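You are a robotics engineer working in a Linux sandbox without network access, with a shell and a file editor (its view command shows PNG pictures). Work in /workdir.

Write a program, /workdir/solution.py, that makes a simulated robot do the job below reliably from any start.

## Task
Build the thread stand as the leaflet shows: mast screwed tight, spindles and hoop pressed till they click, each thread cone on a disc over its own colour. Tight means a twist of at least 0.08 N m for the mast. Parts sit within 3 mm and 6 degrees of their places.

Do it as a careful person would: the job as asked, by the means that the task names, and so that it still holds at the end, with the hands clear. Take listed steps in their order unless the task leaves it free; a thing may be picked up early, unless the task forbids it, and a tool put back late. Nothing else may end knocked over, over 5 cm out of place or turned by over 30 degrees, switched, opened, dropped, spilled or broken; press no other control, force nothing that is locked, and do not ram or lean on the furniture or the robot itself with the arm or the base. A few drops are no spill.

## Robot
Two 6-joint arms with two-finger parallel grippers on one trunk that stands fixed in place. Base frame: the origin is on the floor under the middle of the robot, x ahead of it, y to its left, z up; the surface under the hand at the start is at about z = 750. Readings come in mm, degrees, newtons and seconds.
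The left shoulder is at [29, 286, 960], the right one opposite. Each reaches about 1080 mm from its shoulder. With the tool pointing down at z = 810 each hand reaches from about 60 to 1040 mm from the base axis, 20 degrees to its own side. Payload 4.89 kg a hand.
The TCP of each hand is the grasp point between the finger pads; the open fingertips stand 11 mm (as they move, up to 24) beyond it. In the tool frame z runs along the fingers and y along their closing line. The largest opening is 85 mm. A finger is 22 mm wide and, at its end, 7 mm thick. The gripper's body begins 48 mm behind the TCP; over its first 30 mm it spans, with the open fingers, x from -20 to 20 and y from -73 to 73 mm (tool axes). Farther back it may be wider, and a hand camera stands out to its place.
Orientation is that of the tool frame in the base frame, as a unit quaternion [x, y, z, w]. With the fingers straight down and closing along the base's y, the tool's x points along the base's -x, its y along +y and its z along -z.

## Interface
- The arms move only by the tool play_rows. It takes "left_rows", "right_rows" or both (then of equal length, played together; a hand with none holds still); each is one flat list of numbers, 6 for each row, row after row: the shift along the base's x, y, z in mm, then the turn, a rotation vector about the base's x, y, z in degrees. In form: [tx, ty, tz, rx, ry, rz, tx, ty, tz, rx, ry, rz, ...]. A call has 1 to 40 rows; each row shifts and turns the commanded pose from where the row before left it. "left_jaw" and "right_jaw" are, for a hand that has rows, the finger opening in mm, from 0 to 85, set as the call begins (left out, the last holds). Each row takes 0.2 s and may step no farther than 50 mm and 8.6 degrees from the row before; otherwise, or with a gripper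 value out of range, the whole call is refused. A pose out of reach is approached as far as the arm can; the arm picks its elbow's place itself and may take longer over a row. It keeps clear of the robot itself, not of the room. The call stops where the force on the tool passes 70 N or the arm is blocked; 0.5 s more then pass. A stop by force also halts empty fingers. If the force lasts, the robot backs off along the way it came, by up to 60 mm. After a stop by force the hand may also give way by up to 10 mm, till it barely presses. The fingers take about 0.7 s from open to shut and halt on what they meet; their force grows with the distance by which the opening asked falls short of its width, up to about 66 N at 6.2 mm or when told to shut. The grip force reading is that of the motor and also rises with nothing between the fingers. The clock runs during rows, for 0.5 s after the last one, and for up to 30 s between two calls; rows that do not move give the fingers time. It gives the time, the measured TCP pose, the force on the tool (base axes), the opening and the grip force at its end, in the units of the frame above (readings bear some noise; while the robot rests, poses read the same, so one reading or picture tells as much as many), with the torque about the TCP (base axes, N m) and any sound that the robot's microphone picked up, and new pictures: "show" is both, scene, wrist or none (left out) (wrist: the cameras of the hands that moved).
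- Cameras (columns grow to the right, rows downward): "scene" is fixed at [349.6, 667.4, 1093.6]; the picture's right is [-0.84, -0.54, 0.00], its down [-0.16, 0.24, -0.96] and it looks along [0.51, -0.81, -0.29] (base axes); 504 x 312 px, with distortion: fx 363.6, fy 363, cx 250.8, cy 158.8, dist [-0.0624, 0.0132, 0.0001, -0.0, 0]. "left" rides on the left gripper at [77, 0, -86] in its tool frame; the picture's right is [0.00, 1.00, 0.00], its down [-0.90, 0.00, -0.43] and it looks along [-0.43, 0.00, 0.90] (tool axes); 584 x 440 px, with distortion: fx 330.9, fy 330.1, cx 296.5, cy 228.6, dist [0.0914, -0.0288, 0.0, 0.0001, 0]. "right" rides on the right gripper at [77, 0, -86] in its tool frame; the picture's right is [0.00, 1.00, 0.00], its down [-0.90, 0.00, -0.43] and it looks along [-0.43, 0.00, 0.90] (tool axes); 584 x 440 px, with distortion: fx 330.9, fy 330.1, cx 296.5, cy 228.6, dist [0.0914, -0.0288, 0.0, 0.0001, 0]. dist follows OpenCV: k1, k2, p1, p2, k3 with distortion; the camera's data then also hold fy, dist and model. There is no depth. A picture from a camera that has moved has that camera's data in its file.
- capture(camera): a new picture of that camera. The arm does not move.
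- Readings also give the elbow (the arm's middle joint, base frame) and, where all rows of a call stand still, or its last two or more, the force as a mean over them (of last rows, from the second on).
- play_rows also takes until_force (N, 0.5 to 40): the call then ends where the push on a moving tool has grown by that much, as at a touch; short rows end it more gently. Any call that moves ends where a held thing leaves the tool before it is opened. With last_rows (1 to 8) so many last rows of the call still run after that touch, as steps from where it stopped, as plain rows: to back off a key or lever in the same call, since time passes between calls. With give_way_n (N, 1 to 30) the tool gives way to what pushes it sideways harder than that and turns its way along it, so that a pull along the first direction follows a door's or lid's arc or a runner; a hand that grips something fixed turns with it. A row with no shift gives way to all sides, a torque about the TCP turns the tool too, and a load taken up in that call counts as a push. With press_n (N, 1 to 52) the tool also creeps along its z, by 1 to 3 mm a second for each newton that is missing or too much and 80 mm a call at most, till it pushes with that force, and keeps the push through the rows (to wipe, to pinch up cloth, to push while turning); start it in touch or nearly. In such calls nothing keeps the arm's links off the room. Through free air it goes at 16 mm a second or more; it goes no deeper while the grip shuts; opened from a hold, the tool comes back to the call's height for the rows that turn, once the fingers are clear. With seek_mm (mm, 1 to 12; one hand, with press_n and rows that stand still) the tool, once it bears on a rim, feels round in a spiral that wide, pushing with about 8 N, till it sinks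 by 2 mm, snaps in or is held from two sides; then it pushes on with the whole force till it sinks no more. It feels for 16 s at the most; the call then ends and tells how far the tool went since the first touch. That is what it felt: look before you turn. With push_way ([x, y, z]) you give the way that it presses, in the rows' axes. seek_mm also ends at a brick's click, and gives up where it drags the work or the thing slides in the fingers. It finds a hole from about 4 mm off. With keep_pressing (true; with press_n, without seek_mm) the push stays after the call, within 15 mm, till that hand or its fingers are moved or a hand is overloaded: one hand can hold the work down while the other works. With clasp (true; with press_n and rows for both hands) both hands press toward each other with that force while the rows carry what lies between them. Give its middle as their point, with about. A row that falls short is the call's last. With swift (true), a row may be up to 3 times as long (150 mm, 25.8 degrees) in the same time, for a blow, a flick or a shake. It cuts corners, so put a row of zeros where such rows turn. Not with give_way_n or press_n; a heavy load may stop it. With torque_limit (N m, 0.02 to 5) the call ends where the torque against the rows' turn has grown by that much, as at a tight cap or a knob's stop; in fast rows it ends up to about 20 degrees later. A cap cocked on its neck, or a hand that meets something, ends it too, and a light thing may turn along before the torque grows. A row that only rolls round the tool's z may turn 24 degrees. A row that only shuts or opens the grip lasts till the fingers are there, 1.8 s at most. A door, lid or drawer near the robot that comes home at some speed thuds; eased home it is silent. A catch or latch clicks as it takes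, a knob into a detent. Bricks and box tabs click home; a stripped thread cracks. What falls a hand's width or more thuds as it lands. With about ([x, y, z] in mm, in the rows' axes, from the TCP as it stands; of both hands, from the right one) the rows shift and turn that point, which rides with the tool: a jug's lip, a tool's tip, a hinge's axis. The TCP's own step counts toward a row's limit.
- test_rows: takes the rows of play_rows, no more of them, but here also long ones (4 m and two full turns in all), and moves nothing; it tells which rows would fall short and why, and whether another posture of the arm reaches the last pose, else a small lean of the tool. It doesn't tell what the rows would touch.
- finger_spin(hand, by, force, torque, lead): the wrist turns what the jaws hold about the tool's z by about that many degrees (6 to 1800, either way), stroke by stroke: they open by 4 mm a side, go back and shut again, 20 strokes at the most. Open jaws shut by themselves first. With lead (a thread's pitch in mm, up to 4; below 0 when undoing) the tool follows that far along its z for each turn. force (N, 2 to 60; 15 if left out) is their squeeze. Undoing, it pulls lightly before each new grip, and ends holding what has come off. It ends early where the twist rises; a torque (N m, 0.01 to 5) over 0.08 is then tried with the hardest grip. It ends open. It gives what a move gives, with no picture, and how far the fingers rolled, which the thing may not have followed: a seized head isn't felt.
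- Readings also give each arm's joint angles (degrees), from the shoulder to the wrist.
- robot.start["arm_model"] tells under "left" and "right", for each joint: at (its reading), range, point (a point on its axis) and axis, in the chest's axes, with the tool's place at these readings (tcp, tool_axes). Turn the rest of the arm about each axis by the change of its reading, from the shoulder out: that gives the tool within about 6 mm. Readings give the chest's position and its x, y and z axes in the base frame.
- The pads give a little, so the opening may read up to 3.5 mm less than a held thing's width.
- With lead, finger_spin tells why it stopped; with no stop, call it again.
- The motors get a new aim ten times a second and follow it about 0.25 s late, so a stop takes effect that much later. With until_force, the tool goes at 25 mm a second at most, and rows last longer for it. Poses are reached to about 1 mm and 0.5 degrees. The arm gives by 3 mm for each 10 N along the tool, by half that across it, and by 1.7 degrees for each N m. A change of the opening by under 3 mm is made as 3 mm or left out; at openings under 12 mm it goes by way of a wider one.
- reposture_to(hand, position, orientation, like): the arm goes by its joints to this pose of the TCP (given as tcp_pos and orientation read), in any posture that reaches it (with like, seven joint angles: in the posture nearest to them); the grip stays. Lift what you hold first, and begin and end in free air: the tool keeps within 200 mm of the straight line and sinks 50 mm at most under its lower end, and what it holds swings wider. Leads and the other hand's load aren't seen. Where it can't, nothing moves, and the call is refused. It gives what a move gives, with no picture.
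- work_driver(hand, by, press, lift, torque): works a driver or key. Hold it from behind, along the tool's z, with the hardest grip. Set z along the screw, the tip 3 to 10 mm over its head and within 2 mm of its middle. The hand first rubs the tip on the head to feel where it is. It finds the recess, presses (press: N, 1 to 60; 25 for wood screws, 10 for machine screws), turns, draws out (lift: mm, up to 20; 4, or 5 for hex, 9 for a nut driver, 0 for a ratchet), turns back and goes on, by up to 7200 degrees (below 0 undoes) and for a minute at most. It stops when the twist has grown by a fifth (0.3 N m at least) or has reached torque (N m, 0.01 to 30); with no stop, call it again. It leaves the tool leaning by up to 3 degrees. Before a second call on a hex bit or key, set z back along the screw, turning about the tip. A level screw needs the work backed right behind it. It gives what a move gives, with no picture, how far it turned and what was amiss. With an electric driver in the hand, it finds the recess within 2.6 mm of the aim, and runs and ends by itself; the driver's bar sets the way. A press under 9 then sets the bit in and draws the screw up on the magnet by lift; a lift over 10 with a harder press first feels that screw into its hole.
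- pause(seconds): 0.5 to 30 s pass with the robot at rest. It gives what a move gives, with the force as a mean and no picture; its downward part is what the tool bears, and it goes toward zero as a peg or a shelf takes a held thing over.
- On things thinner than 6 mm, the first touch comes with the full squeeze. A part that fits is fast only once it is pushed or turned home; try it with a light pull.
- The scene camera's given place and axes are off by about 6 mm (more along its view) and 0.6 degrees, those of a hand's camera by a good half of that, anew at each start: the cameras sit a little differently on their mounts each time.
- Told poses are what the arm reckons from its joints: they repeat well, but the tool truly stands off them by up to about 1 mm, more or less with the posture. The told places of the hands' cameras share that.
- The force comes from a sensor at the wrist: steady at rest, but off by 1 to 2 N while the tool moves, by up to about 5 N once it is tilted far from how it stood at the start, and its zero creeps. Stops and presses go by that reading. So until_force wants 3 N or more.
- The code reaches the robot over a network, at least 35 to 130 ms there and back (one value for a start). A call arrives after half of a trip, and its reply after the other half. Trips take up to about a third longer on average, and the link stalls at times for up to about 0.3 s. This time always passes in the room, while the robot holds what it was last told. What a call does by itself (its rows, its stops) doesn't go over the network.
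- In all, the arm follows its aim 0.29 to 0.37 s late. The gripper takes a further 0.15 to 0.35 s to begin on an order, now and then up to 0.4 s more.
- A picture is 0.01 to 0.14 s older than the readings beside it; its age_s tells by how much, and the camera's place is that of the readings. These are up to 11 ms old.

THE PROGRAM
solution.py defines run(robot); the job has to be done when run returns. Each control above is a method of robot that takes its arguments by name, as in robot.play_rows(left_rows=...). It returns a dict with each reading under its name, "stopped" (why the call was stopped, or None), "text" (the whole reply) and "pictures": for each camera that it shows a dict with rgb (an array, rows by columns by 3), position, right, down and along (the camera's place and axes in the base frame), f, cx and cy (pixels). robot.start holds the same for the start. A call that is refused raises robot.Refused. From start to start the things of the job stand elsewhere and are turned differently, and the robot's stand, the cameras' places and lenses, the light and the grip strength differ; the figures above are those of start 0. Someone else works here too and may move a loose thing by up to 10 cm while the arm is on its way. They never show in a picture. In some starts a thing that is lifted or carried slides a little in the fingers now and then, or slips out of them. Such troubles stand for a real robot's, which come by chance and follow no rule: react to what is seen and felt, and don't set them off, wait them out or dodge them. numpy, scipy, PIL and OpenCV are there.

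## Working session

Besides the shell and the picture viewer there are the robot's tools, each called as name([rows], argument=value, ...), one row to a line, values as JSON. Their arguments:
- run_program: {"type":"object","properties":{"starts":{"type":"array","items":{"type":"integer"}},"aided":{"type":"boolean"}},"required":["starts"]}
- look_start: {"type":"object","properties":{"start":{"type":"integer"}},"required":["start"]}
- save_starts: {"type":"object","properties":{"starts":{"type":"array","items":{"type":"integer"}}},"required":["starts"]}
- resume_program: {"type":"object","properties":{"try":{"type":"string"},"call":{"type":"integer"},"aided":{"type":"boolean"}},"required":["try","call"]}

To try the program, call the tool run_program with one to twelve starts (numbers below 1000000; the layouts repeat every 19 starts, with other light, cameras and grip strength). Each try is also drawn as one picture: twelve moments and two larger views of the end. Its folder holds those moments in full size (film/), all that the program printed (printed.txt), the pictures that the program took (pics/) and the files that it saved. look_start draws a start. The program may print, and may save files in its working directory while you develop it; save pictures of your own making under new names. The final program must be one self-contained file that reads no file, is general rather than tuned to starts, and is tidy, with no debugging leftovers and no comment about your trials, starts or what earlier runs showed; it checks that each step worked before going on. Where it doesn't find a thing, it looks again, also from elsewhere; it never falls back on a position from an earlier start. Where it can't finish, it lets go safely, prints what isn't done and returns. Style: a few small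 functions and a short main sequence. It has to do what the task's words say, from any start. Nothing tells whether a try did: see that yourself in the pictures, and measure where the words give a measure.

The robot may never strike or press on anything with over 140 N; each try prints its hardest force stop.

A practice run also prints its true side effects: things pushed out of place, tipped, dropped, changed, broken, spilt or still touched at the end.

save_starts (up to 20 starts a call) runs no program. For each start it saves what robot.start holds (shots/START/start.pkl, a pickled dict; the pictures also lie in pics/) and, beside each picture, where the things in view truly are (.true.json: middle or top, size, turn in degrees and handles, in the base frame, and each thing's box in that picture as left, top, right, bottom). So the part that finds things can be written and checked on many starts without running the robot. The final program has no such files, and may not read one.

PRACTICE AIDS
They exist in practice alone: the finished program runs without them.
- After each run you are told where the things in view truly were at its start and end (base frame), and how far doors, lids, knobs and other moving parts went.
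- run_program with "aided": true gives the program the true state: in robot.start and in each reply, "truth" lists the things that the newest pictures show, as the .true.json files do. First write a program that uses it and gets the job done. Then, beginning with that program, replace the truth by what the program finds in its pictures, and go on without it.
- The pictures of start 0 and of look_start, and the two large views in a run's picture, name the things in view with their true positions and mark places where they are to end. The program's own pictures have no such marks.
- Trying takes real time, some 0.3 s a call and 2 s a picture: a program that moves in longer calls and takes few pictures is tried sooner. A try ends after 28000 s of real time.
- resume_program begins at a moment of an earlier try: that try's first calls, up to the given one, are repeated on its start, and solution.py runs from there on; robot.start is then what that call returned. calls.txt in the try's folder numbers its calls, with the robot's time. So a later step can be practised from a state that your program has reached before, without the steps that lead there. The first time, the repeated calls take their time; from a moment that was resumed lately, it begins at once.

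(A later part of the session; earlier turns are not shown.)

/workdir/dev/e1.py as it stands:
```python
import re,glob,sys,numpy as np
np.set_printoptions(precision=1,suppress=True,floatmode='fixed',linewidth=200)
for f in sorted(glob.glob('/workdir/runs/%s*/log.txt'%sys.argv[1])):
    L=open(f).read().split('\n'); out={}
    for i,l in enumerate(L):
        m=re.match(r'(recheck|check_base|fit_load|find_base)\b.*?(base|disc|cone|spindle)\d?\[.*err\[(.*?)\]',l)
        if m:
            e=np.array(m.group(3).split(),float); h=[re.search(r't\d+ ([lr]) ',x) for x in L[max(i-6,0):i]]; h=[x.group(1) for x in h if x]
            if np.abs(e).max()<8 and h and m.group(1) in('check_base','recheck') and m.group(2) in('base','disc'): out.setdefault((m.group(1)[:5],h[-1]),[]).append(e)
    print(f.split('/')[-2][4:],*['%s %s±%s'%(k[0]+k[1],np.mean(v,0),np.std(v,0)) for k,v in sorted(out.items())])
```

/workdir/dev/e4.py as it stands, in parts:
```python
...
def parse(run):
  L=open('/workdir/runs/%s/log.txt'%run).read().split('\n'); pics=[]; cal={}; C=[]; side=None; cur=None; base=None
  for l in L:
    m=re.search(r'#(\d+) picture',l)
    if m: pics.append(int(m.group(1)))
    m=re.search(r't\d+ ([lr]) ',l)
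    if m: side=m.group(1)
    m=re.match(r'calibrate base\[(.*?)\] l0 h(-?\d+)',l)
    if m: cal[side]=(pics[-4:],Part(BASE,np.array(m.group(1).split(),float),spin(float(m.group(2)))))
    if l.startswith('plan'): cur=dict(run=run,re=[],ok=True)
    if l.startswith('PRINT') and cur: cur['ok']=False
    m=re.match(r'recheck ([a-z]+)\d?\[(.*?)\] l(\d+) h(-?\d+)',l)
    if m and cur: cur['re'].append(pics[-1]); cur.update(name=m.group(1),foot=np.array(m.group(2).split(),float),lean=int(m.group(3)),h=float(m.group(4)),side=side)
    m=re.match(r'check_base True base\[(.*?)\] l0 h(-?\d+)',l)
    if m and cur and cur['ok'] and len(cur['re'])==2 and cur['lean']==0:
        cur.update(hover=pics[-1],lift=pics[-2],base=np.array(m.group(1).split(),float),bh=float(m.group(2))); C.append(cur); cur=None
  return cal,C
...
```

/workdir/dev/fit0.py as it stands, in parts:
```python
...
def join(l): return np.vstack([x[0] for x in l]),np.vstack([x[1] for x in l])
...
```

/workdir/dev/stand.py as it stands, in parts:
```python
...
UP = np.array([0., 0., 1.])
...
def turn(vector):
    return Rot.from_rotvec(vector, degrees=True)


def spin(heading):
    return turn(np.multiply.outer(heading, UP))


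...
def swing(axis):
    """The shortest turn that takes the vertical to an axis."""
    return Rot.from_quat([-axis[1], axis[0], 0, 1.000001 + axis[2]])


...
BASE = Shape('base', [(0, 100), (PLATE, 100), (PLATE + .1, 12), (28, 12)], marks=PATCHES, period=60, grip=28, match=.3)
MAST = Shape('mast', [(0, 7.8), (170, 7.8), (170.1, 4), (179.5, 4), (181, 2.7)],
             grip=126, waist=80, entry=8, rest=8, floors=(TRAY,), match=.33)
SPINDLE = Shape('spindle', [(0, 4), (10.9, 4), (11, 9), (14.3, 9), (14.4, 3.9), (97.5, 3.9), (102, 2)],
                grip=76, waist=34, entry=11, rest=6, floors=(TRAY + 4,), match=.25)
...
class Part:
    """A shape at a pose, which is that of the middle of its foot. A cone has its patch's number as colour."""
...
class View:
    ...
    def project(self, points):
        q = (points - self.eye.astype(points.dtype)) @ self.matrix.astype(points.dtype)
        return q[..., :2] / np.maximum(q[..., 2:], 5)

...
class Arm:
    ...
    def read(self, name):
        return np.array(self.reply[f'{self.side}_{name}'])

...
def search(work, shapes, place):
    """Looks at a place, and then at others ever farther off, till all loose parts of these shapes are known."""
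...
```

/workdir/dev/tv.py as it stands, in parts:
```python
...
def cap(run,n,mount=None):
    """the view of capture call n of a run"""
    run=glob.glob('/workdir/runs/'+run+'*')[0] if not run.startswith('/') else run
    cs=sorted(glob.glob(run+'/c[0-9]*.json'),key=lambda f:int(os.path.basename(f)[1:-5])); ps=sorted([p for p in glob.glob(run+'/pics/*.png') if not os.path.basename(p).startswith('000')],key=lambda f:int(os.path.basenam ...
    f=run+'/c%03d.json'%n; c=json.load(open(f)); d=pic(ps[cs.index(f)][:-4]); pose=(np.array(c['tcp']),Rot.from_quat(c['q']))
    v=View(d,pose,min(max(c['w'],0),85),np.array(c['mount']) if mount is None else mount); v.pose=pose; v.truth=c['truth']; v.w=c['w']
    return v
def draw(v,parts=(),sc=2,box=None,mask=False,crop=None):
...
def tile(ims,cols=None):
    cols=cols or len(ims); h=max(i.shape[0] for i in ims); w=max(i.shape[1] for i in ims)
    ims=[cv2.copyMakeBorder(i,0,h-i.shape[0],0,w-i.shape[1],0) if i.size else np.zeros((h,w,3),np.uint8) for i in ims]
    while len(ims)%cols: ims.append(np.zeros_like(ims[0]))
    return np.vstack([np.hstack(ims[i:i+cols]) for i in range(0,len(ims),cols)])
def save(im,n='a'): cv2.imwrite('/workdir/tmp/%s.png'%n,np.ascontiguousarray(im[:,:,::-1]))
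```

run_program(starts=[57,60,62,63,65,66], aided=true)

```text
start 57: the program ran to its end; ended at 1165 s after 451 calls; force stops 0; side effects: none; picture: runs/018_start57/film.png
truly, at the start (base frame, mm): thread stand base middle [826.0, -34.0, 768.0], turned -79.0 degrees; cone disc middle [650.0, 268.0, 763.0], turned -90.0 degrees; purple thread cone middle [877.0, 200.0, 792.0], turned -90.0 degrees; cone disc middle [650.0, 200.0, 763.0], turned -90.0 degrees; yellow thread cone middle [805.0, 268.0, 792.0], turned -90.0 degrees; cone disc middle [635.0, 126.0, 763.0], turned 176.0 degrees; green thread cone middle [877.0, 132.0, 792.0], turned -90.0 degrees; cone disc middle [712.0, 277.0, 763.0], turned -155.0 degrees; cream thread cone middle [805.0, 132.0, 792.0], turned -90.0 degrees; cone disc middle [722.0, 200.0, 763.0], turned -90.0 degrees; red thread cone middle [860.0, 283.0, 792.0], turned 86.0 degrees; cone disc middle [722.0, 132.0, 763.0], turned -90.0 degrees; blue thread cone middle [805.0, 200.0, 792.0], turned -90.0 degrees; spindle middle [765.0, -200.0, 813.0], turned -90.0 degrees; spindle middle [765.0, -250.0, 813.0], turned -90.0 degrees; spindle middle [765.0, -300.0, 813.0], turned -90.0 degrees
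truly, at the end (base frame, mm): thread stand base middle [726.0, -31.0, 768.0], turned -76.0 degrees; cone disc middle [772.0, 13.0, 786.0], turned 73.0 degrees; purple thread cone middle [665.0, -13.0, 826.0], turned -96.0 degrees; cone disc middle [711.0, 31.0, 786.0], turned -165.0 degrees; yellow thread cone middle [679.0, -76.0, 826.0], turned -136.0 degrees; cone disc middle [787.0, -48.0, 786.0], turned 40.0 degrees; green thread cone middle [741.0, -93.0, 826.0], turned -136.0 degrees; cone disc middle [665.0, -13.0, 786.0], turned 108.0 degrees; cream thread cone middle [787.0, -50.0, 825.0], turned -106.0 degrees; cone disc middle [679.0, -75.0, 786.0], turned -2.0 degrees; red thread cone middle [773.0, 14.0, 826.0], turned -110.0 degrees; cone disc middle [741.0, -93.0, 786.0], turned -105.0 degrees; blue thread cone middle [710.0, 31.0, 825.0], turned -176.0 degrees; spindle middle [787.0, -49.0, 817.0], turned -107.0 degrees; spindle middle [772.0, 13.0, 817.0], turned -6.0 degrees; spindle middle [680.0, -75.0, 817.0], turned -137.0 degrees

start 60: the program ran to its end; ended at 1080 s after 396 calls; force stops 0; side effects: none; picture: runs/018_start60/film.png
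truly, at the start (base frame, mm): thread stand base middle [814.0, -95.0, 768.0], turned -92.0 degrees; cone disc middle [650.0, 218.0, 763.0], turned -90.0 degrees; purple thread cone middle [877.0, 150.0, 792.0], turned -90.0 degrees; cone disc middle [633.0, 153.0, 763.0], turned -110.0 degrees; yellow thread cone middle [800.0, 249.0, 792.0], turned -14.0 degrees; cone disc middle [650.0, 82.0, 763.0], turned -90.0 degrees; green thread cone middle [877.0, 82.0, 792.0], turned -90.0 degrees; cone disc middle [722.0, 218.0, 763.0], turned -90.0 degrees; cream thread cone middle [805.0, 82.0, 792.0], turned -90.0 degrees; cone disc middle [722.0, 150.0, 763.0], turned -90.0 degrees; red thread cone middle [877.0, 218.0, 792.0], turned -90.0 degrees; cone disc middle [740.0, 88.0, 763.0], turned 64.0 degrees; blue thread cone middle [818.0, 189.0, 792.0], turned -5.0 degrees; spindle middle [765.0, -250.0, 813.0], turned -90.0 degrees; spindle middle [765.0, -300.0, 813.0], turned -90.0 degrees; spindle middle [765.0, -350.0, 813.0], turned -90.0 degrees
truly, at the end (base frame, mm): thread stand base middle [681.0, -92.0, 768.0], turned -93.0 degrees; cone disc middle [627.0, -56.0, 786.0], turned 176.0 degrees; purple thread cone middle [627.0, -56.0, 825.0], turned -113.0 degrees; cone disc middle [738.0, -63.0, 786.0], turned -75.0 degrees; yellow thread cone middle [623.0, -121.0, 826.0], turned -77.0 degrees; cone disc middle [685.0, -28.0, 786.0], turned 177.0 degrees; green thread cone middle [677.0, -156.0, 825.0], turned -4.0 degrees; cone disc middle [677.0, -156.0, 786.0], turned -80.0 degrees; cream thread cone middle [734.0, -127.0, 825.0], turned -93.0 degrees; cone disc middle [624.0, -121.0, 786.0], turned -20.0 degrees; red thread cone middle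 [738.0, -63.0, 825.0], turned -93.0 degrees; cone disc middle [734.0, -127.0, 786.0], turned 91.0 degrees; blue thread cone middle [685.0, -27.0, 825.0], turned 171.0 degrees; spindle middle [684.0, -28.0, 817.0], turned -53.0 degrees; spindle middle [738.0, -63.0, 817.0], turned -63.0 degrees; spindle middle [623.0, -121.0, 817.0], turned -53.0 degrees

start 62: the program ran to its end; ended at 1388 s after 508 calls; force stops 0; side effects: none; picture: runs/018_start62/film.png
truly, at the start (base frame, mm): thread stand base middle [725.0, -41.0, 768.0], turned -4.0 degrees; cone disc middle [628.0, 311.0, 760.0], turned -24.0 degrees; purple thread cone middle [877.0, 200.0, 792.0], turned -90.0 degrees; cone disc middle [650.0, 200.0, 763.0], turned -90.0 degrees; yellow thread cone middle [788.0, 290.0, 792.0], turned 162.0 degrees; cone disc middle [650.0, 132.0, 763.0], turned -90.0 degrees; green thread cone middle [877.0, 132.0, 792.0], turned -90.0 degrees; cone disc middle [722.0, 268.0, 763.0], turned -90.0 degrees; cream thread cone middle [805.0, 132.0, 792.0], turned -90.0 degrees; cone disc middle [722.0, 200.0, 763.0], turned -90.0 degrees; red thread cone middle [877.0, 268.0, 792.0], turned -90.0 degrees; cone disc middle [722.0, 132.0, 763.0], turned -90.0 degrees; blue thread cone middle [805.0, 200.0, 792.0], turned -90.0 degrees; spindle middle [765.0, -200.0, 813.0], turned -90.0 degrees; spindle middle [765.0, -250.0, 813.0], turned -90.0 degrees; spindle middle [765.0, -300.0, 813.0], turned -90.0 degrees
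truly, at the end (base frame, mm): thread stand base middle [725.0, -41.0, 768.0], turned -4.0 degrees; cone disc middle [754.0, -98.0, 786.0], turned 14.0 degrees; purple thread cone middle [690.0, -94.0, 826.0], turned -43.0 degrees; cone disc middle [790.0, -44.0, 786.0], turned 104.0 degrees; yellow thread cone middle [755.0, -97.0, 826.0], turned -151.0 degrees; cone disc middle [760.0, 12.0, 786.0], turned 148.0 degrees; green thread cone middle [790.0, -44.0, 825.0], turned -75.0 degrees; cone disc middle [690.0, -94.0, 786.0], turned -80.0 degrees; cream thread cone middle [761.0, 13.0, 825.0], turned 146.0 degrees; cone disc middle [697.0, 16.0, 786.0], turned -110.0 degrees; red thread cone middle [696.0, 17.0, 825.0], turned 176.0 degrees; cone disc middle [662.0, -37.0, 786.0], turned -93.0 degrees; blue thread cone middle [662.0, -36.0, 826.0], turned -94.0 degrees; spindle middle [789.0, -45.0, 817.0], turned -3.0 degrees; spindle middle [754.0, -98.0, 817.0], turned -36.0 degrees; spindle middle [697.0, 17.0, 817.0], turned -64.0 degrees
t499 Trying again: the spindle slipped out of the fingers.
t749 Trying again: the fingers did not get hold of the spindle.

start 63: the program ran to its end; ended at 1110 s after 406 calls; force stops 0; side effects: none; picture: runs/018_start63/film.png
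truly, at the start (base frame, mm): thread stand base middle [827.0, 61.0, 768.0], turned -86.0 degrees; cone disc middle [650.0, 368.0, 763.0], turned -90.0 degrees; purple thread cone middle [877.0, 300.0, 792.0], turned -90.0 degrees; cone disc middle [650.0, 300.0, 763.0], turned -90.0 degrees; yellow thread cone middle [788.0, 365.0, 792.0], turned -116.0 degrees; cone disc middle [650.0, 232.0, 763.0], turned -90.0 degrees; green thread cone middle [877.0, 232.0, 792.0], turned -90.0 degrees; cone disc middle [722.0, 368.0, 763.0], turned -90.0 degrees; cream thread cone middle [805.0, 232.0, 792.0], turned -90.0 degrees; cone disc middle [722.0, 300.0, 763.0], turned -90.0 degrees; red thread cone middle [877.0, 368.0, 792.0], turned -90.0 degrees; cone disc middle [722.0, 232.0, 763.0], turned -90.0 degrees; blue thread cone middle [800.0, 288.0, 792.0], turned -96.0 degrees; spindle middle [764.0, -100.0, 813.0], turned -89.0 degrees; spindle middle [765.0, -150.0, 813.0], turned -89.0 degrees; spindle middle [766.0, -200.0, 813.0], turned -89.0 degrees
truly, at the end (base frame, mm): thread stand base middle [707.0, 56.0, 768.0], turned -87.0 degrees; cone disc middle [764.0, 27.0, 786.0], turned -115.0 degrees; purple thread cone middle [650.0, 85.0, 825.0], turned -106.0 degrees; cone disc middle [760.0, 91.0, 786.0], turned -133.0 degrees; yellow thread cone middle [654.0, 20.0, 825.0], turned -173.0 degrees; cone disc middle [703.0, 120.0, 786.0], turned 172.0 degrees; green thread cone middle [710.0, -9.0, 825.0], turned -59.0 degrees; cone disc middle [649.0, 84.0, 786.0], turned -164.0 degrees; cream thread cone middle [764.0, 27.0, 825.0], turned -37.0 degrees; cone disc middle [653.0, 20.0, 786.0], turned -25.0 degrees; red thread cone middle [761.0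, 91.0, 825.0], turned 33.0 degrees; cone disc middle [711.0, -8.0, 786.0], turned 15.0 degrees; blue thread cone middle [704.0, 119.0, 825.0], turned 177.0 degrees; spindle middle [764.0, 27.0, 817.0], turned 155.0 degrees; spindle middle [760.0, 91.0, 817.0], turned -56.0 degrees; spindle middle [703.0, 119.0, 817.0], turned -126.0 degrees

start 65: the program ran to its end; ended at 1171 s after 427 calls; force stops 1, the hardest at 70 N; side effects: none; picture: runs/018_start65/film.png
truly, at the start (base frame, mm): thread stand base middle [647.0, -36.0, 768.0], turned -100.0 degrees; cone disc middle [550.0, 268.0, 763.0], turned -90.0 degrees; purple thread cone middle [796.0, 225.0, 792.0], turned -91.0 degrees; cone disc middle [550.0, 200.0, 763.0], turned -90.0 degrees; yellow thread cone middle [705.0, 268.0, 792.0], turned -90.0 degrees; cone disc middle [538.0, 138.0, 763.0], turned 171.0 degrees; green thread cone middle [808.0, 106.0, 792.0], turned -70.0 degrees; cone disc middle [613.0, 298.0, 763.0], turned 27.0 degrees; cream thread cone middle [705.0, 132.0, 792.0], turned -90.0 degrees; cone disc middle [622.0, 200.0, 763.0], turned -90.0 degrees; red thread cone middle [803.0, 296.0, 792.0], turned 135.0 degrees; cone disc middle [622.0, 132.0, 763.0], turned -90.0 degrees; blue thread cone middle [705.0, 200.0, 792.0], turned -90.0 degrees; spindle middle [665.0, -200.0, 813.0], turned -90.0 degrees; spindle middle [665.0, -250.0, 813.0], turned -90.0 degrees; spindle middle [665.0, -300.0, 813.0], turned -90.0 degrees
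truly, at the end (base frame, mm): thread stand base middle [647.0, -36.0, 768.0], turned -100.0 degrees; purple thread cone middle [598.0, 6.0, 826.0], turned -120.0 degrees; cone disc middle [598.0, 5.0, 786.0], turned -120.0 degrees; yellow thread cone middle [587.0, -58.0, 826.0], turned -140.0 degrees; cone disc middle [707.0, -14.0, 786.0], turned -147.0 degrees; green thread cone middle [636.0, -99.0, 826.0], turned 10.0 degrees; cone disc middle [588.0, -58.0, 786.0], turned -42.0 degrees; cream thread cone middle [696.0, -77.0, 825.0], turned -69.0 degrees; cone disc middle [636.0, -99.0, 786.0], turned 34.0 degrees; red thread cone middle [707.0, -14.0, 826.0], turned -154.0 degrees; cone disc middle [696.0, -77.0, 786.0], turned 38.0 degrees; blue thread cone middle [658.0, 27.0, 825.0], turned -149.0 degrees; spindle middle [707.0, -14.0, 817.0], turned -153.0 degrees; spindle middle [658.0, 27.0, 817.0], turned -100.0 degrees; spindle middle [696.0, -77.0, 817.0], turned -90.0 degrees; spindle middle [636.0, -99.0, 817.0], turned -10.0 degrees

start 66: the program ran to its end; ended at 1192 s after 435 calls; force stops 0; side effects: none; picture: runs/018_start66/film.png
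truly, at the start (base frame, mm): thread stand base middle [866.0, 20.0, 768.0], turned -91.0 degrees; cone disc middle [700.0, 318.0, 763.0], turned -90.0 degrees; purple thread cone middle [927.0, 250.0, 792.0], turned -90.0 degrees; cone disc middle [700.0, 250.0, 763.0], turned -90.0 degrees; yellow thread cone middle [855.0, 318.0, 792.0], turned -90.0 degrees; cone disc middle [700.0, 182.0, 763.0], turned -90.0 degrees; green thread cone middle [942.0, 184.0, 792.0], turned -99.0 degrees; cone disc middle [772.0, 318.0, 763.0], turned -90.0 degrees; cream thread cone middle [855.0, 182.0, 792.0], turned -90.0 degrees; cone disc middle [772.0, 250.0, 763.0], turned -90.0 degrees; red thread cone middle [919.0, 349.0, 792.0], turned 5.0 degrees; cone disc middle [772.0, 182.0, 763.0], turned -90.0 degrees; blue thread cone middle [836.0, 249.0, 792.0], turned -159.0 degrees; spindle middle [815.0, -150.0, 813.0], turned -90.0 degrees; spindle middle [815.0, -200.0, 813.0], turned -90.0 degrees; spindle middle [815.0, -250.0, 813.0], turned -90.0 degrees
truly, at the end (base frame, mm): thread stand base middle [736.0, 16.0, 768.0], turned -86.0 degrees; cone disc middle [789.0, 52.0, 786.0], turned 50.0 degrees; purple thread cone middle [678.0, 44.0, 826.0], turned -127.0 degrees; yellow thread cone middle [682.0, -20.0, 826.0], turned -116.0 degrees; cone disc middle [678.0, 44.0, 786.0], turned -118.0 degrees; green thread cone middle [740.0, -48.0, 826.0], turned 5.0 degrees; cone disc middle [683.0, -20.0, 786.0], turned -115.0 degrees; cream thread cone middle [792.0, -13.0, 826.0], turned -146.0 degrees; cone disc middle [740.0, -48.0, 786.0], turned -38.0 degrees; red thread cone middle [790.0, 51.0, 825.0], turned 139.0 degrees; cone disc middle [792.0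, -12.0, 786.0], turned -155.0 degrees; blue thread cone middle [732.0, 79.0, 826.0], turned 134.0 degrees; spindle middle [789.0, 52.0, 817.0], turned -46.0 degrees; spindle middle [682.0, -19.0, 817.0], turned -47.0 degrees; spindle middle [740.0, -48.0, 817.0], turned 94.0 degrees; spindle middle [793.0, -12.0, 817.0], turned -86.0 degrees
t912 Trying again: the cone slipped out of the fingers.
```

```bash
cd /workdir; cat > dev/e3.py <<'E'
import re,glob,sys,numpy as np
for f in sorted(glob.glob('/workdir/runs/%s*/log.txt'%sys.argv[1])):
    out={}; name=None; z=None
    for l in open(f):
        m=re.match(r'plan ([a-z]+)',l)
        if m: name=m.group(1)
        m=re.match(r'hover rest \[(.*?)\]',l)
        if m: z=float(m.group(1).split()[2]); h=None
        k=re.search(r'until_force=5 rows=\d+ \[(.*?)\]',l)
        if k and z and h is None: h='%.1f'%(float(k.group(1).split()[2])-z)+('' if 'changed by' in l else 'n')
        if l.startswith('lower') and z:
            out.setdefault(name,[]).append((h or '')+('' if 'True' in l else '!')); h=None
            if 'True' in l: z=None
    print(f.split('/')[-2][4:],*['%s: %s'%(k[0],' '.join(x for x in v if k!='disc' or 'n' not in x)) for k,v in out.items()],sep=' | ')
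E
dev/py dev/e3.py 018; grep -H "^calibrate" runs/018*/log.txt | sed 's/runs.018_//; s/.log.txt:calibrate base.*err//; s/ \+/ /g; s/ m0.*//' | paste - - - - | cut -c1-260 | sed 's/\tstart..//g' ; dev/py dev/e1.py 018; grep -h -B3 "^is_caught" runs/018*/log.txt | sed 's/.* F \[\(.*\)\] Mz.*/\1/' | grep -v '^--' | paste - - - - | sed 's/[ \t]\+/ /g' | head -20
```

```text
start57 | m: -0.5 | s: 0.9 1.1 0.1 2.0 1.3 5.1 | d:  | c: 0.2 0.2 0.0 0.2 0.3 0.2 | h: 7.9! 8.1! 9.5! 9.8! 7.9! -0.3
start60 | m: -0.4 | s: 0.6 1.1 0.6 0.1 2.3 1.5 | d:  | c: 0.2 0.3 -1.0 0.1 0.5 0.2 | h: 7.7! 0.1
start62 | m: -0.2 | s: -0.6 4.9 1.3 2.1 3.2 4.0 | d:  | c: -0.9 0.2 0.3 -0.2 0.3 -0.1 | h: 0.4
start63 | m: -0.9 | s: -0.1 1.8 1.4 -0.3 -1.2 -0.7 | d:  | c: 0.0 0.2 0.3 0.1 0.2 0.3 | h: 0.5
start65 | m: -0.4 | s: 5.7 2.2 5.1 5.5 1.5 -0.9 | d:  | c: 0.0 0.4 0.1 0.4 0.3 0.4 | h: 0.2
start66 | m: -0.3 | s: 5.1 2.1 0.0 0.0 5.3 1.8 | d:  | c: 0.2 0.3 -0.2 0.3 0.1 -0.2 | h: 7.4! 8.1! 9.4! 0.0
start57[-0.7 1.2 0.0] [-1.16, 2.65, 1.47, 0.11, -0.03, -0.25][-0.8 -0.9 0.0] [-2.04, -0.35, 2.0, 0.2, -0.18, 0.8][-0.7 -0.9 0.0] [-1.54, 0.32, 2.15, 0.1, -0.18, 0.8][-0.3 1.3 0.0] [-0.96, 3.71, 1.27, -0.05, 0.03, -0.24]
start60[-0.9 -0.9 0.0] [0.34, -0.46, 1.38, 0.74, -0.17, 0.07][ 0.7 -0.2 0.0] [2.33, -2.11, -2.24, 0.18, 0.48, -0.11][0.1 0.3 0.0] [1.56, -1.94, -2.65, 0.16, 0.34, -0.13][-1.6 -0.3 0.0] [-0.33, 1.23, 1.08, 0.48, -0.34, 0.05]
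start62[-0.2 0.2 0.0] [-3.05, -3.37, -2.2, 0.59, -0.39, 0.07][0.2 0.3 0.0] [0.64, -4.25, -2.62, 0.33, -0.15, -0.11][0.2 0.3 0.0] [0.71, -2.96, -2.71, 0.11, -0.14, -0.1][-0.4 0.0 0.0] [-3.18, -2.6, -2.2, 0.44, -0.51, 0.06]
start63[-0.9 0.5 0.0] [1.91, -1.87, -2.44, 0.47, 0.05, -0.17][0.8 0.2 0.0] [-3.38, -0.42, 0.82, 0.21, -0.1, 0.33][ 0.0 -0.4 0.0] [-3.52, 0.22, 0.81, 0.12, -0.18, 0.3][-1.6 0.2 0.0] [2.22, -1.89, -2.44, 0.47, 0.09, -0.16]
start65[0.5 0.4 0.0] [-1.88, 2.88, 0.58, -0.07, 0.2, -0.35][-0.1 -0.7 0.0] [1.52, 0.19, 3.33, 0.13, -0.22, -0.07][-0.1 -0.7 0.0] [1.54, -0.27, 3.51, 0.23, -0.21, -0.07][0.5 0.6 0.0] [-1.55, 2.77, 0.65, -0.03, 0.27, -0.33]
start66[0.8 1.5 0.0] [5.56, 0.6, -1.93, 0.08, 0.03, -0.15][ 0.0 -0.1 0.0] [-1.32, -1.15, 1.36, 0.31, -0.27, 0.21][-0.5 -0.4 0.0] [-2.3, -0.6, 1.26, 0.22, -0.48, 0.19][0.3 1.0 0.0] [6.08, 0.92, -2.2, 0.04, 0.09, -0.14]
start57 checkl [-0.8 -0.9  0.0]±[0.6 0.3 0.0] checkr [-0.6  1.3  0.0]±[1.2 0.4 0.0] rechel [-0.3 -0.7  0.0]±[0.4 0.3 0.0]
start60 checkl [0.1 0.4 0.0]±[0.5 0.2 0.0] checkr [-1.9 -0.6  0.0]±[1.3 0.6 0.0] rechel [0.3 0.3 0.0]±[0.1 0.2 0.0]
start62 checkl [0.4 0.2 0.0]±[0.6 0.5 0.0] checkr [-0.3  0.4  0.0]±[0.3 0.5 0.0] rechel [-0.3  0.2  0.0]±[0.3 0.2 0.0] recher [-1.1  0.2  1.2]±[0.1 0.0 0.0]
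start63 checkl [ 0.1 -0.3  0.0]±[0.3 0.8 0.0] checkr [-1.9 -0.1  0.0]±[0.6 0.4 0.0] rechel [0.4 0.2 0.0]±[0.2 0.2 0.0]
start65 checkl [-0.4 -0.9  0.0]±[0.3 0.9 0.0] checkr [0.1 0.8 0.0]±[0.8 0.9 0.0] rechel [-0.4 -0.6  0.0]±[0.1 0.3 0.0]
start66 checkl [-0.6 -0.3  0.0]±[0.4 0.3 0.0] checkr [0.1 0.6 0.0]±[0.4 1.3 0.0] rechel [-0.3 -0.4  0.0]±[0.2 0.2 0.0]
4.5 0.3 1.7 -4.3 1.6 2.4 1.4 1.6 4.6 is_caught True 
 3.8 -3.8 4.2 -0.3 3.3 4.3 0.8 -0.5 8.0 is_caught True 
-1.0 -4.3 1.7 3.3 1.4 -0.4 -0.3 -2.3 2.9 is_caught True 
 1.8 -2.7 1.2 0.3 4.3 1.0 1.0 -0.6 3.4 is_caught True 
 2.0 -2.2 0.1 4.6 4.4 -0.7 2.3 2.3 2.2 is_caught True 
-2.3 -2.0 0.5 3.9 4.4 -3.2 1.6 0.5 1.8 is_caught True 
 2.6 -2.3 -2.5 -0.2 4.6 -2.4 1.3 0.0 -0.4 is_caught True 
 0.7 -4.2 0.4 2.0 2.8 2.0 1.1 -0.7 4.2 is_caught True 
-1.7 -3.1 3.5 4.9 3.2 1.4 0.8 -1.1 3.6 is_caught True 
-3.8 2.0 0.3 3.6 0.0 2.0 -0.1 1.7 2.3 is_caught True 
 4.0 -2.0 2.1 -0.5 5.1 2.6 0.6 0.3 4.3 is_caught True 
 4.3 -0.7 1.6 -0.8 5.8 3.2 1.7 1.3 4.6 is_caught True 
 3.0 -2.0 2.2 -1.5 3.1 2.4 0.7 -0.5 4.6 is_caught True 
```

```bash
cd /workdir; dev/v 018_start65 'passed|70 N|force limit|too hard|overload' 0 3 4 260 2>&1 | tail -9; dev/v 018_start62 'PRINT.*spindle slipped' 0 1 260 190 | grep -v "rows=[0-9]* \(jaw=85.0 \)\?\[\|^#[0-9]* *#" | head -48
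```

```text
 #117 t468 r rows=6 [706.3 -13.2 932.4] h-112 l1 F [0.2 0.0 0.0] w 23.7 0.0 
 #118 t474 r rows=24 jaw=0.0 [708.1 -13.1 922.0] h-0 l0 F [0.5 0.1 0.6] w 0.0 39.9 
 #119 t477 r uf=5 rows=14 [707.0 -12.7 900.0] h0 l0 F [0.4 0.5 0.3] w 0.0 40.4 ["row 11: touch; the commanded pose now lies on the row's line, as far along as the tool got"]
 #120 t480 r press_n=30 rows=16 [708.6 -11.7 892.3] h0 l1 F [-0.3 -0.6 2.3] w 0.0 39.4 ['heard: snap', 'row 11: the force on the tool passed its limit at 70 N (the readings are from after the stop)']
 #121 t481 r rows=3 [707.5 -13.3 904.6] h0 l0 F [0.3 -0.1 0.5] w 0.0 39.5 
 #122 t482 r rows=3 [707.8 -12.9 905.4] h-0 l0 F [0.8 0.2 0.3] w 0.0 40.0 
 #123 t484 r rows=3 [706.9 -13.6 905.0] h0 l1 F [-0.1 -0.2 0.7] w 0.0 39.6 
 #124 t485 r rows=3 [706.8 -13.5 905.1] h0 l0 F [0.1 0.3 0.7] w 0.0 40.4 
PRINT Trying again: the spindle slipped out of the fingers.
 #141 t502 r rows=6 jaw=16.0 [673.8 -124.8 895.1] h-14 l0 F [0.5 0.7 -0.6] w 16.1 0.1 
#144 check_base True base[724.6 -39.6 750.0] l0 h-3 err[-0.4 1.4 0.0] m0.84 
#150 is_seen True spindle[695.3 17.9 764.5] l2 h-3 err[-66.3 4.2 -1.5] m0.20 [0.64, 0.03, -0.29, -0.27]
is_seen False spindle[694.1 18.3 770.0] l1 h-3 err[-67.7 5.6 4.0] m0.14 [0.5, -0.0, -0.24, -0.28]
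is_on False 
#156 find_parts spindle 1/1
 spindle[706.9 -181.8 766.3] l87 h41 err[1.0 3.9 -6.0] m0.38[0.09, 0.15, 0.76, 0.58] (62.9s)
plan spindle[819.2 -199.1 762.0] l0 h0 err[124.2 -63.1 38.0] -> right held [-0.0 0.0 88.5] t0 
 #157 t566 r rows=20 jaw=23.8 [819.5 -198.6 920.8] h-49 l0 F [0.6 0.2 -0.9] w 24.4 0.0 
#158 recheck spindle[818.9 -200.6 762.0] l0 h0 err[123.9 -64.6 38.0] d[-0.2 -1.5] m0.57 
#160 recheck spindle[819.0 -200.6 762.0] l0 h0 err[124.0 -64.6 38.0] d[0.1 -0.1] m0.58 
 #161 t573 r rows=6 jaw=0.0 [818.6 -201.0 850.9] h-48 l0 F [0.3 0.6 -0.4] w 7.9 42.1 
#163 fit_load n1 gain 0.00 d[-0.3 -0.5 -0.5] sw-0.2 [0.62, 0.27, 0.35, 0.37] spindle[818.6 -201.1 806.9] l1 h1 err[123.3 -65.4 82.9] (1.0s)
#165 fit_load n1 gain 0.00 d[-1.4 -1.0 -0.5] sw-1.0 [0.55, 0.48, 0.39, 0.48] spindle[697.4 16.5 797.1] l1 h27 err[-64.7 5.2 31.1] (1.0s)
check_base True base[725.3 -40.9 750.0] l0 h-3 err[0.3 0.1 0.0] m0.79 
hover rest [696.4 16.4 860.7] (1.6s)
is_caught True 
lower True 
 #174 t599 r rows=6 jaw=23.8 [695.8 16.4 857.2] h-22 l1 F [0.9 0.4 -0.6] w 23.6 0.0 
 #176 t603 r rows=7 jaw=0.0 [696.4 16.0 922.0] h-13 l0 F [0.6 0.3 -0.4] w 0.0 35.0 
plan spindle[819.8 -249.0 762.0] l0 h0 err[124.8 -113.0 38.0] -> right held [-0.0 -0.0 88.5] t0 
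 #186 t625 r rows=22 jaw=23.8 [820.1 -249.6 919.9] h49 l0 F [0.2 0.2 -0.8] w 24.0 0.0 
#187 recheck spindle[819.3 -250.2 762.0] l0 h0 err[124.3 -114.2 38.0] d[-0.4 -1.2] m0.61 
#189 recheck spindle[819.8 -250.2 762.0] l0 h0 err[124.8 -114.2 38.0] d[0.5 0.0] m0.62 
 #190 t633 r rows=6 jaw=0.0 [819.6 -250.4 851.4] h49 l0 F [-0.1 0.4 -0.5] w 7.9 42.9 
#192 fit_load n1 gain 0.00 d[0.0 -0.5 0.0] sw0.0 [0.63, 0.27, 0.51, 0.43] spindle[820.0 -250.3 805.8] l0 h0 err[125.0 -114.3 81.8] (0.8s)
#194 fit_load n1 gain 0.00 d[-0.3 -1.0 -0.5] sw-0.2 [0.62, 0.28, 0.45, 0.17] spindle[660.8 -37.2 797.3] l0 h-93 err[-100.5 -49.0 31.3] (0.9s)
check_base True base[724.9 -40.4 750.0] l0 h-3 err[-0.1 0.6 0.0] m0.81 
hover rest [660.8 -36.6 861.3] (1.2s)
is_caught True 
lower True 
 #203 t659 r rows=6 jaw=23.8 [660.8 -36.8 859.2] h-44 l1 F [0.3 0.3 -0.9] w 23.6 0.1 
 #205 t664 r rows=11 jaw=0.0 [660.5 -36.9 922.6] h-4 l0 F [0.4 0.7 -0.8] w 0.0 34.4 
plan spindle[820.0 -299.1 762.0] l0 h0 err[125.0 -163.1 38.0] -> right held [-0.0 0.0 88.5] t0 
 #215 t684 r rows=18 jaw=23.8 [819.7 -299.1 920.6] h-4 l0 F [0.0 -0.2 -0.6] w 24.0 0.0 
#216 recheck spindle[819.3 -300.5 762.0] l0 h0 err[124.3 -164.5 38.0] d[-0.7 -1.4] m0.55 
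#218 recheck spindle[819.6 -300.7 762.0] l0 h0 err[124.6 -164.7 38.0] d[0.2 -0.2] m0.65 
 #219 t692 r rows=6 jaw=0.0 [818.9 -300.1 850.9] h-4 l0 F [-0.4 0.3 -0.8] w 7.9 43.2 
#221 fit_load n1 gain 0.00 d[0.0 -1.0 2.5] sw0.0 [0.64, 0.3, 0.55, 0.47] spindle[819.6 -300.9 803.9] l0 h-0 err[124.6 -164.9 79.9] (0.8s)
#223 fit_load n1 gain 0.00 d[0.0 -0.5 2.0] sw0.0 [0.59, 0.36, 0.44, 0.29] spindle[689.4 -94.6 795.0] l0 h16 err[-5.3 41.5 71.0] (0.9s)
check_base True base[724.4 -40.5 750.0] l0 h-3 err[-0.6 0.5 0.0] m0.75 
hover rest [688.6 -94.3 860.8] (1.1s)
is_caught True 
lower True 
 #232 t716 r rows=6 jaw=23.8 [689.1 -94.7 860.6] h13 l0 F [0.2 0.0 -0.9] w 23.6 0.1 
 #234 t719 r rows=6 jaw=0.0 [689.3 -94.0 921.8] h7 l0 F [-0.1 0.2 -0.3] w 0.0 34.2 
plan spindle[706.9 -181.8 766.3] l87 h41 err[7.0 5.9 1.0] -> right held [-34.0 0.0 22.0] t90 side 
```

```bash
cd /workdir; dev/v 018_start62 'plan spindle.706.9' 0 0 62 170 | grep -v "rows=[0-9]* jaw=85.0 \[\|^#[0-9]* *#\|is_seen" | head -40; cat > /tmp/x.py <<'E'
from tv import *
p=Part(SPINDLE,[706.9,-181.8,766.3],swing(turn([0,0,0]).apply(UP)))
V=[cap('018_start62',n) for n in (152,154,156)]
save(tile([draw(v,[],2,crop=(lambda c:(c[0]-110,c[1]-90,c[0]+110,c[1]+90))(v.project(np.array([700.,-160,760])).astype(int))) for v in V]))
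E
dev/py /tmp/x.py
```

```text
Traceback (most recent call last):
  File "/workdir/dev/v", line 6, in <module>
    k=[i for i,l in enumerate(L) if re.search(sys.argv[2],l)][a[0]]
      ~~~~~~~~~~~~~~~~~~~~~~~~~~~~~~~~~~~~~~~~~~~~~~~~~~~~~~~^^^^^^
IndexError: list index out of range
```

View /workdir/tmp/a.png

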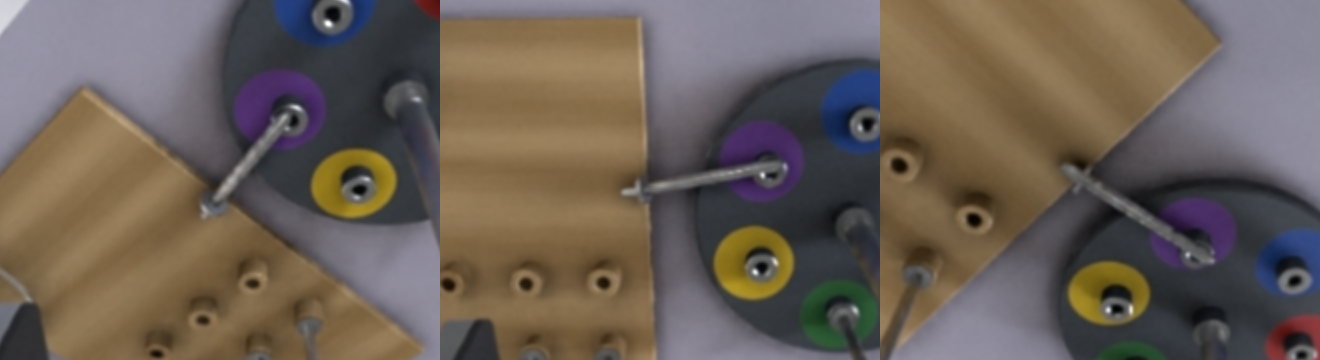

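```bash
cd /workdir; dev/v 018_start62 'plan spindle\[ ?706.9' 0 0 70 170 | grep -v "rows=[0-9]* jaw=85.0 \[\|^#[0-9]* *#\|is_seen" | head -44
```

```text
plan spindle[706.9 -181.8 766.3] l87 h41 err[7.0 5.9 1.0] -> right held [-34.0 0.0 22.0] t90 side 
 #244 t741 r rows=22 jaw=23.8 [655.5 -163.4 847.7] h-78 l30 F [-1.0 0.6 -0.2] w 24.0 0.0 
#245 recheck spindle[702.2 -185.0 766.3] l87 h41 err[2.3 2.7 1.0] d[-4.7 -3.2] m0.30 
 #246 t746 r uf=5 rows=20 [684.1 -154.8 787.5] h-78 l30 F [-1.1 0.8 -0.6] w 24.0 0.0 
#247 recheck spindle[702.1 -185.0 766.3] l87 h41 err[2.2 2.8 1.0] d[-0.1 0.1] m0.27 
 #248 t749 r rows=6 jaw=0.0 [684.1 -154.9 787.7] h-78 l30 F [-0.4 0.1 -0.6] w 0.0 34.7 
PRINT Trying again: the fingers did not get hold of the spindle.
 #249 t751 r rows=6 jaw=16.0 [684.1 -154.9 787.7] h-78 l30 F [-0.4 0.1 -0.5] w 16.1 0.0 
 #250 t753 r rows=6 [649.4 -165.5 847.7] h-78 l30 F [-1.0 0.3 -1.0] w 16.1 0.1 
#252 check_base True base[724.3 -39.6 750.0] l0 h-3 err[-0.7 1.4 0.0] m0.80 
is_on False 
#264 find_parts spindle 1/1
 spindle[725.2 -174.9 762.3] l85 h-34 err[-0.9 1.8 -1.1] m0.51[0.27, 0.01, 0.85, 0.88] (58.0s)
plan spindle[725.2 -174.9 762.3] l85 h-34 err[-0.9 1.8 -1.1] -> right held [-34.0 0.0 22.1] t90 side 
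 #265 t819 r rows=26 jaw=23.8 [673.3 -180.5 844.8] h-56 l31 F [-0.2 0.7 -0.6] w 23.2 0.1 
#266 recheck spindle[725.1 -176.2 762.3] l85 h-34 err[-1.0 0.4 -1.1] d[-0.1 -1.4] m0.60 
 #267 t824 r uf=5 rows=20 [697.6 -155.0 785.4] h-56 l31 F [-0.2 0.5 -0.7] w 23.2 0.1 
#268 recheck spindle[725.2 -176.4 762.3] l85 h-34 err[-0.9 0.2 -1.1] d[0.1 -0.2] m0.59 
 #269 t827 r rows=6 jaw=0.0 [697.6 -155.0 785.4] h-56 l31 F [-0.2 0.3 -0.6] w 7.9 43.0 
 #270 t828 r rows=5 [697.4 -155.0 829.1] h-56 l31 F [0.1 0.6 -1.5] w 7.9 43.3 
 #271 t833 r rows=19 [664.2 -27.6 1024.6] h-90 l45 F [0.9 -0.3 -2.6] w 7.9 43.0 
 #272 t837 l rows=17 jaw=23.8 [664.0 104.2 1123.7] h0 l45 F [-1.7 1.3 0.3] w 23.6 0.0 
 #273 t843 l uf=5 rows=27 [663.8 26.4 1046.0] h0 l45 F [-1.4 1.0 0.7] w 23.6 0.1 
 #274 t846 l rows=6 jaw=0.0 [663.9 26.2 1046.1] h0 l45 F [-1.0 0.3 1.6] w 7.9 42.8 
 #275 t848 r rows=6 jaw=23.8 [664.5 -26.8 1025.2] h-90 l45 F [0.6 -0.4 -2.0] w 23.6 0.0 
 #276 t850 r rows=8 [663.3 -104.9 1102.8] h-90 l45 F [0.7 0.5 -2.3] w 23.6 0.1 
 #277 t856 r rows=22 [499.6 -419.9 1080.2] h-0 l0 F [0.7 -0.4 -0.1] w 23.6 0.1 
 #278 t858 l rows=7 [663.9 26.6 1096.1] h0 l45 F [-1.8 1.0 -0.6] w 7.9 42.4 
#283 fit_load n3 gain 0.00 d[-1.4 0.0 -0.5] sw-1.0 [0.52, 0.21, 0.18, 0.27] spindle[664.4 -37.0 1094.4] l45 h-39 err[-0.2 0.2 1.3] (2.6s)
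 #284 t870 l rows=21 [753.5 -96.8 884.5] h-13 l1 F [-0.6 0.4 0.7] w 7.9 42.3 
#285 fit_load n1 gain -0.05 d[15.5 -0.0 2.3] sw11.0 [0.56, 0.27, 0.06, 0.02] spindle[737.9 -93.3 794.5] l11 h-53 err[-5.4 0.5 -2.4] (0.8s)
check_base True base[725.3 -40.8 750.0] l0 h-4 err[0.3 0.2 0.0] m0.71 
hover rest [753.8 -98.2 860.0] (1.0s)
 #286 t873 l rows=6 [754.4 -98.4 871.0] h-13 l1 F [0.1 0.3 0.0] w 7.9 42.9 
 #287 t874 l uf=5 rows=8 [753.1 -98.4 864.0] h-14 l1 F [-0.8 0.1 0.4] w 7.9 43.0 ["row 5: touch; the commanded pose now lies on the row's line, as far along as the tool g
 #288 t878 l press_n=19.4 rows=16 [754.0 -98.9 860.0] h-14 l0 F [-0.8 1.1 20.0] w 7.9 42.8 
 #289 t880 l rows=3 [754.1 -98.6 860.0] h-14 l0 F [0.7 -1.9 7.3] w 7.9 43.1 
 #290 t881 l rows=3 [754.4 -98.9 860.0] h-14 l1 F [0.2 -0.5 3.1] w 7.9 42.2 
 #291 t882 l rows=3 [754.2 -97.5 859.9] h-14 l1 F [0.7 -4.2 0.4] w 7.9 43.1 
 #292 t884 l rows=3 [753.7 -99.9 860.0] h-14 l1 F [2.0 2.8 2.0] w 7.9 42.8 
 #293 t885 l rows=3 [753.8 -99.0 860.1] h-14 l1 F [1.1 -0.7 4.2] w 7.9 43.0 
is_caught True 
lower True 
 #294 t888 l rows=6 jaw=23.8 [753.8 -99.0 860.1] h-14 l1 F [-0.2 0.4 0.0] w 23.6 0.1 
```

```bash
cd /workdir; for s in 57 60 62 63 65 66; do grep -A40 "^plan hoop" runs/018_start$s/log.txt | grep -m1 -B2 "^check_base" | sed 's/fit_load.*\] hoop/hoop/; s/check_base True base//; s/ \+/ /g' | tr '\n' ' '; echo; done; cat > /tmp/x.py <<'E'
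from tv import *
import re
ims=[]
for s in (57,66):
    run='018_start%d'%s; L=open('/workdir/runs/%s/log.txt'%run).read(); L=L[L.index('plan hoop'):]; n=int(re.findall(r'#(\d+) picture',L[:L.index('check_base')])[-1]); v=cap(run,n)
    t=[t for t in v.truth if 'base' in t['name']][0]; b=Part(BASE,[*t['centre'][:2],750],spin(t['yaw']))
    ims.append(draw(v,[Part(MAST,b.foot+28*UP),b],1.3))
save(tile(ims))
E
dev/py /tmp/x.py
```

```text
 #410 picture hoop[723.6 -31.4 981.2] l0 h44 (0.6s) [725.5 -29.5 750.0] l0 h-16 err[-0.5 1.5 0.0] m0.53  
 #372 picture hoop[678.4 -92.6 979.1] l6 h147  [679.3 -92.4 750.0] l0 h27 err[-1.7 -0.4 0.0] m0.57  
 #491 picture hoop[726.0 -40.1 979.8] l1 h116 (0.9s) [724.7 -40.9 750.0] l0 h-3 err[-0.3 0.1 0.0] m0.57  
 #384 picture hoop[706.0 56.5 979.8] l1 h33 (0.6s) [705.4 56.0 750.0] l0 h-27 err[-1.6 -0.0 0.0] m0.59  
 #406 picture hoop[647.5 -37.4 979.4] l0 h20  [647.5 -35.7 750.0] l0 h20 err[0.5 0.3 0.0] m0.51  
 #407 picture hoop[735.0 15.5 980.2] l1 h154  [736.1 16.8 750.0] l0 h34 err[0.1 0.8 0.0] m0.62  
```

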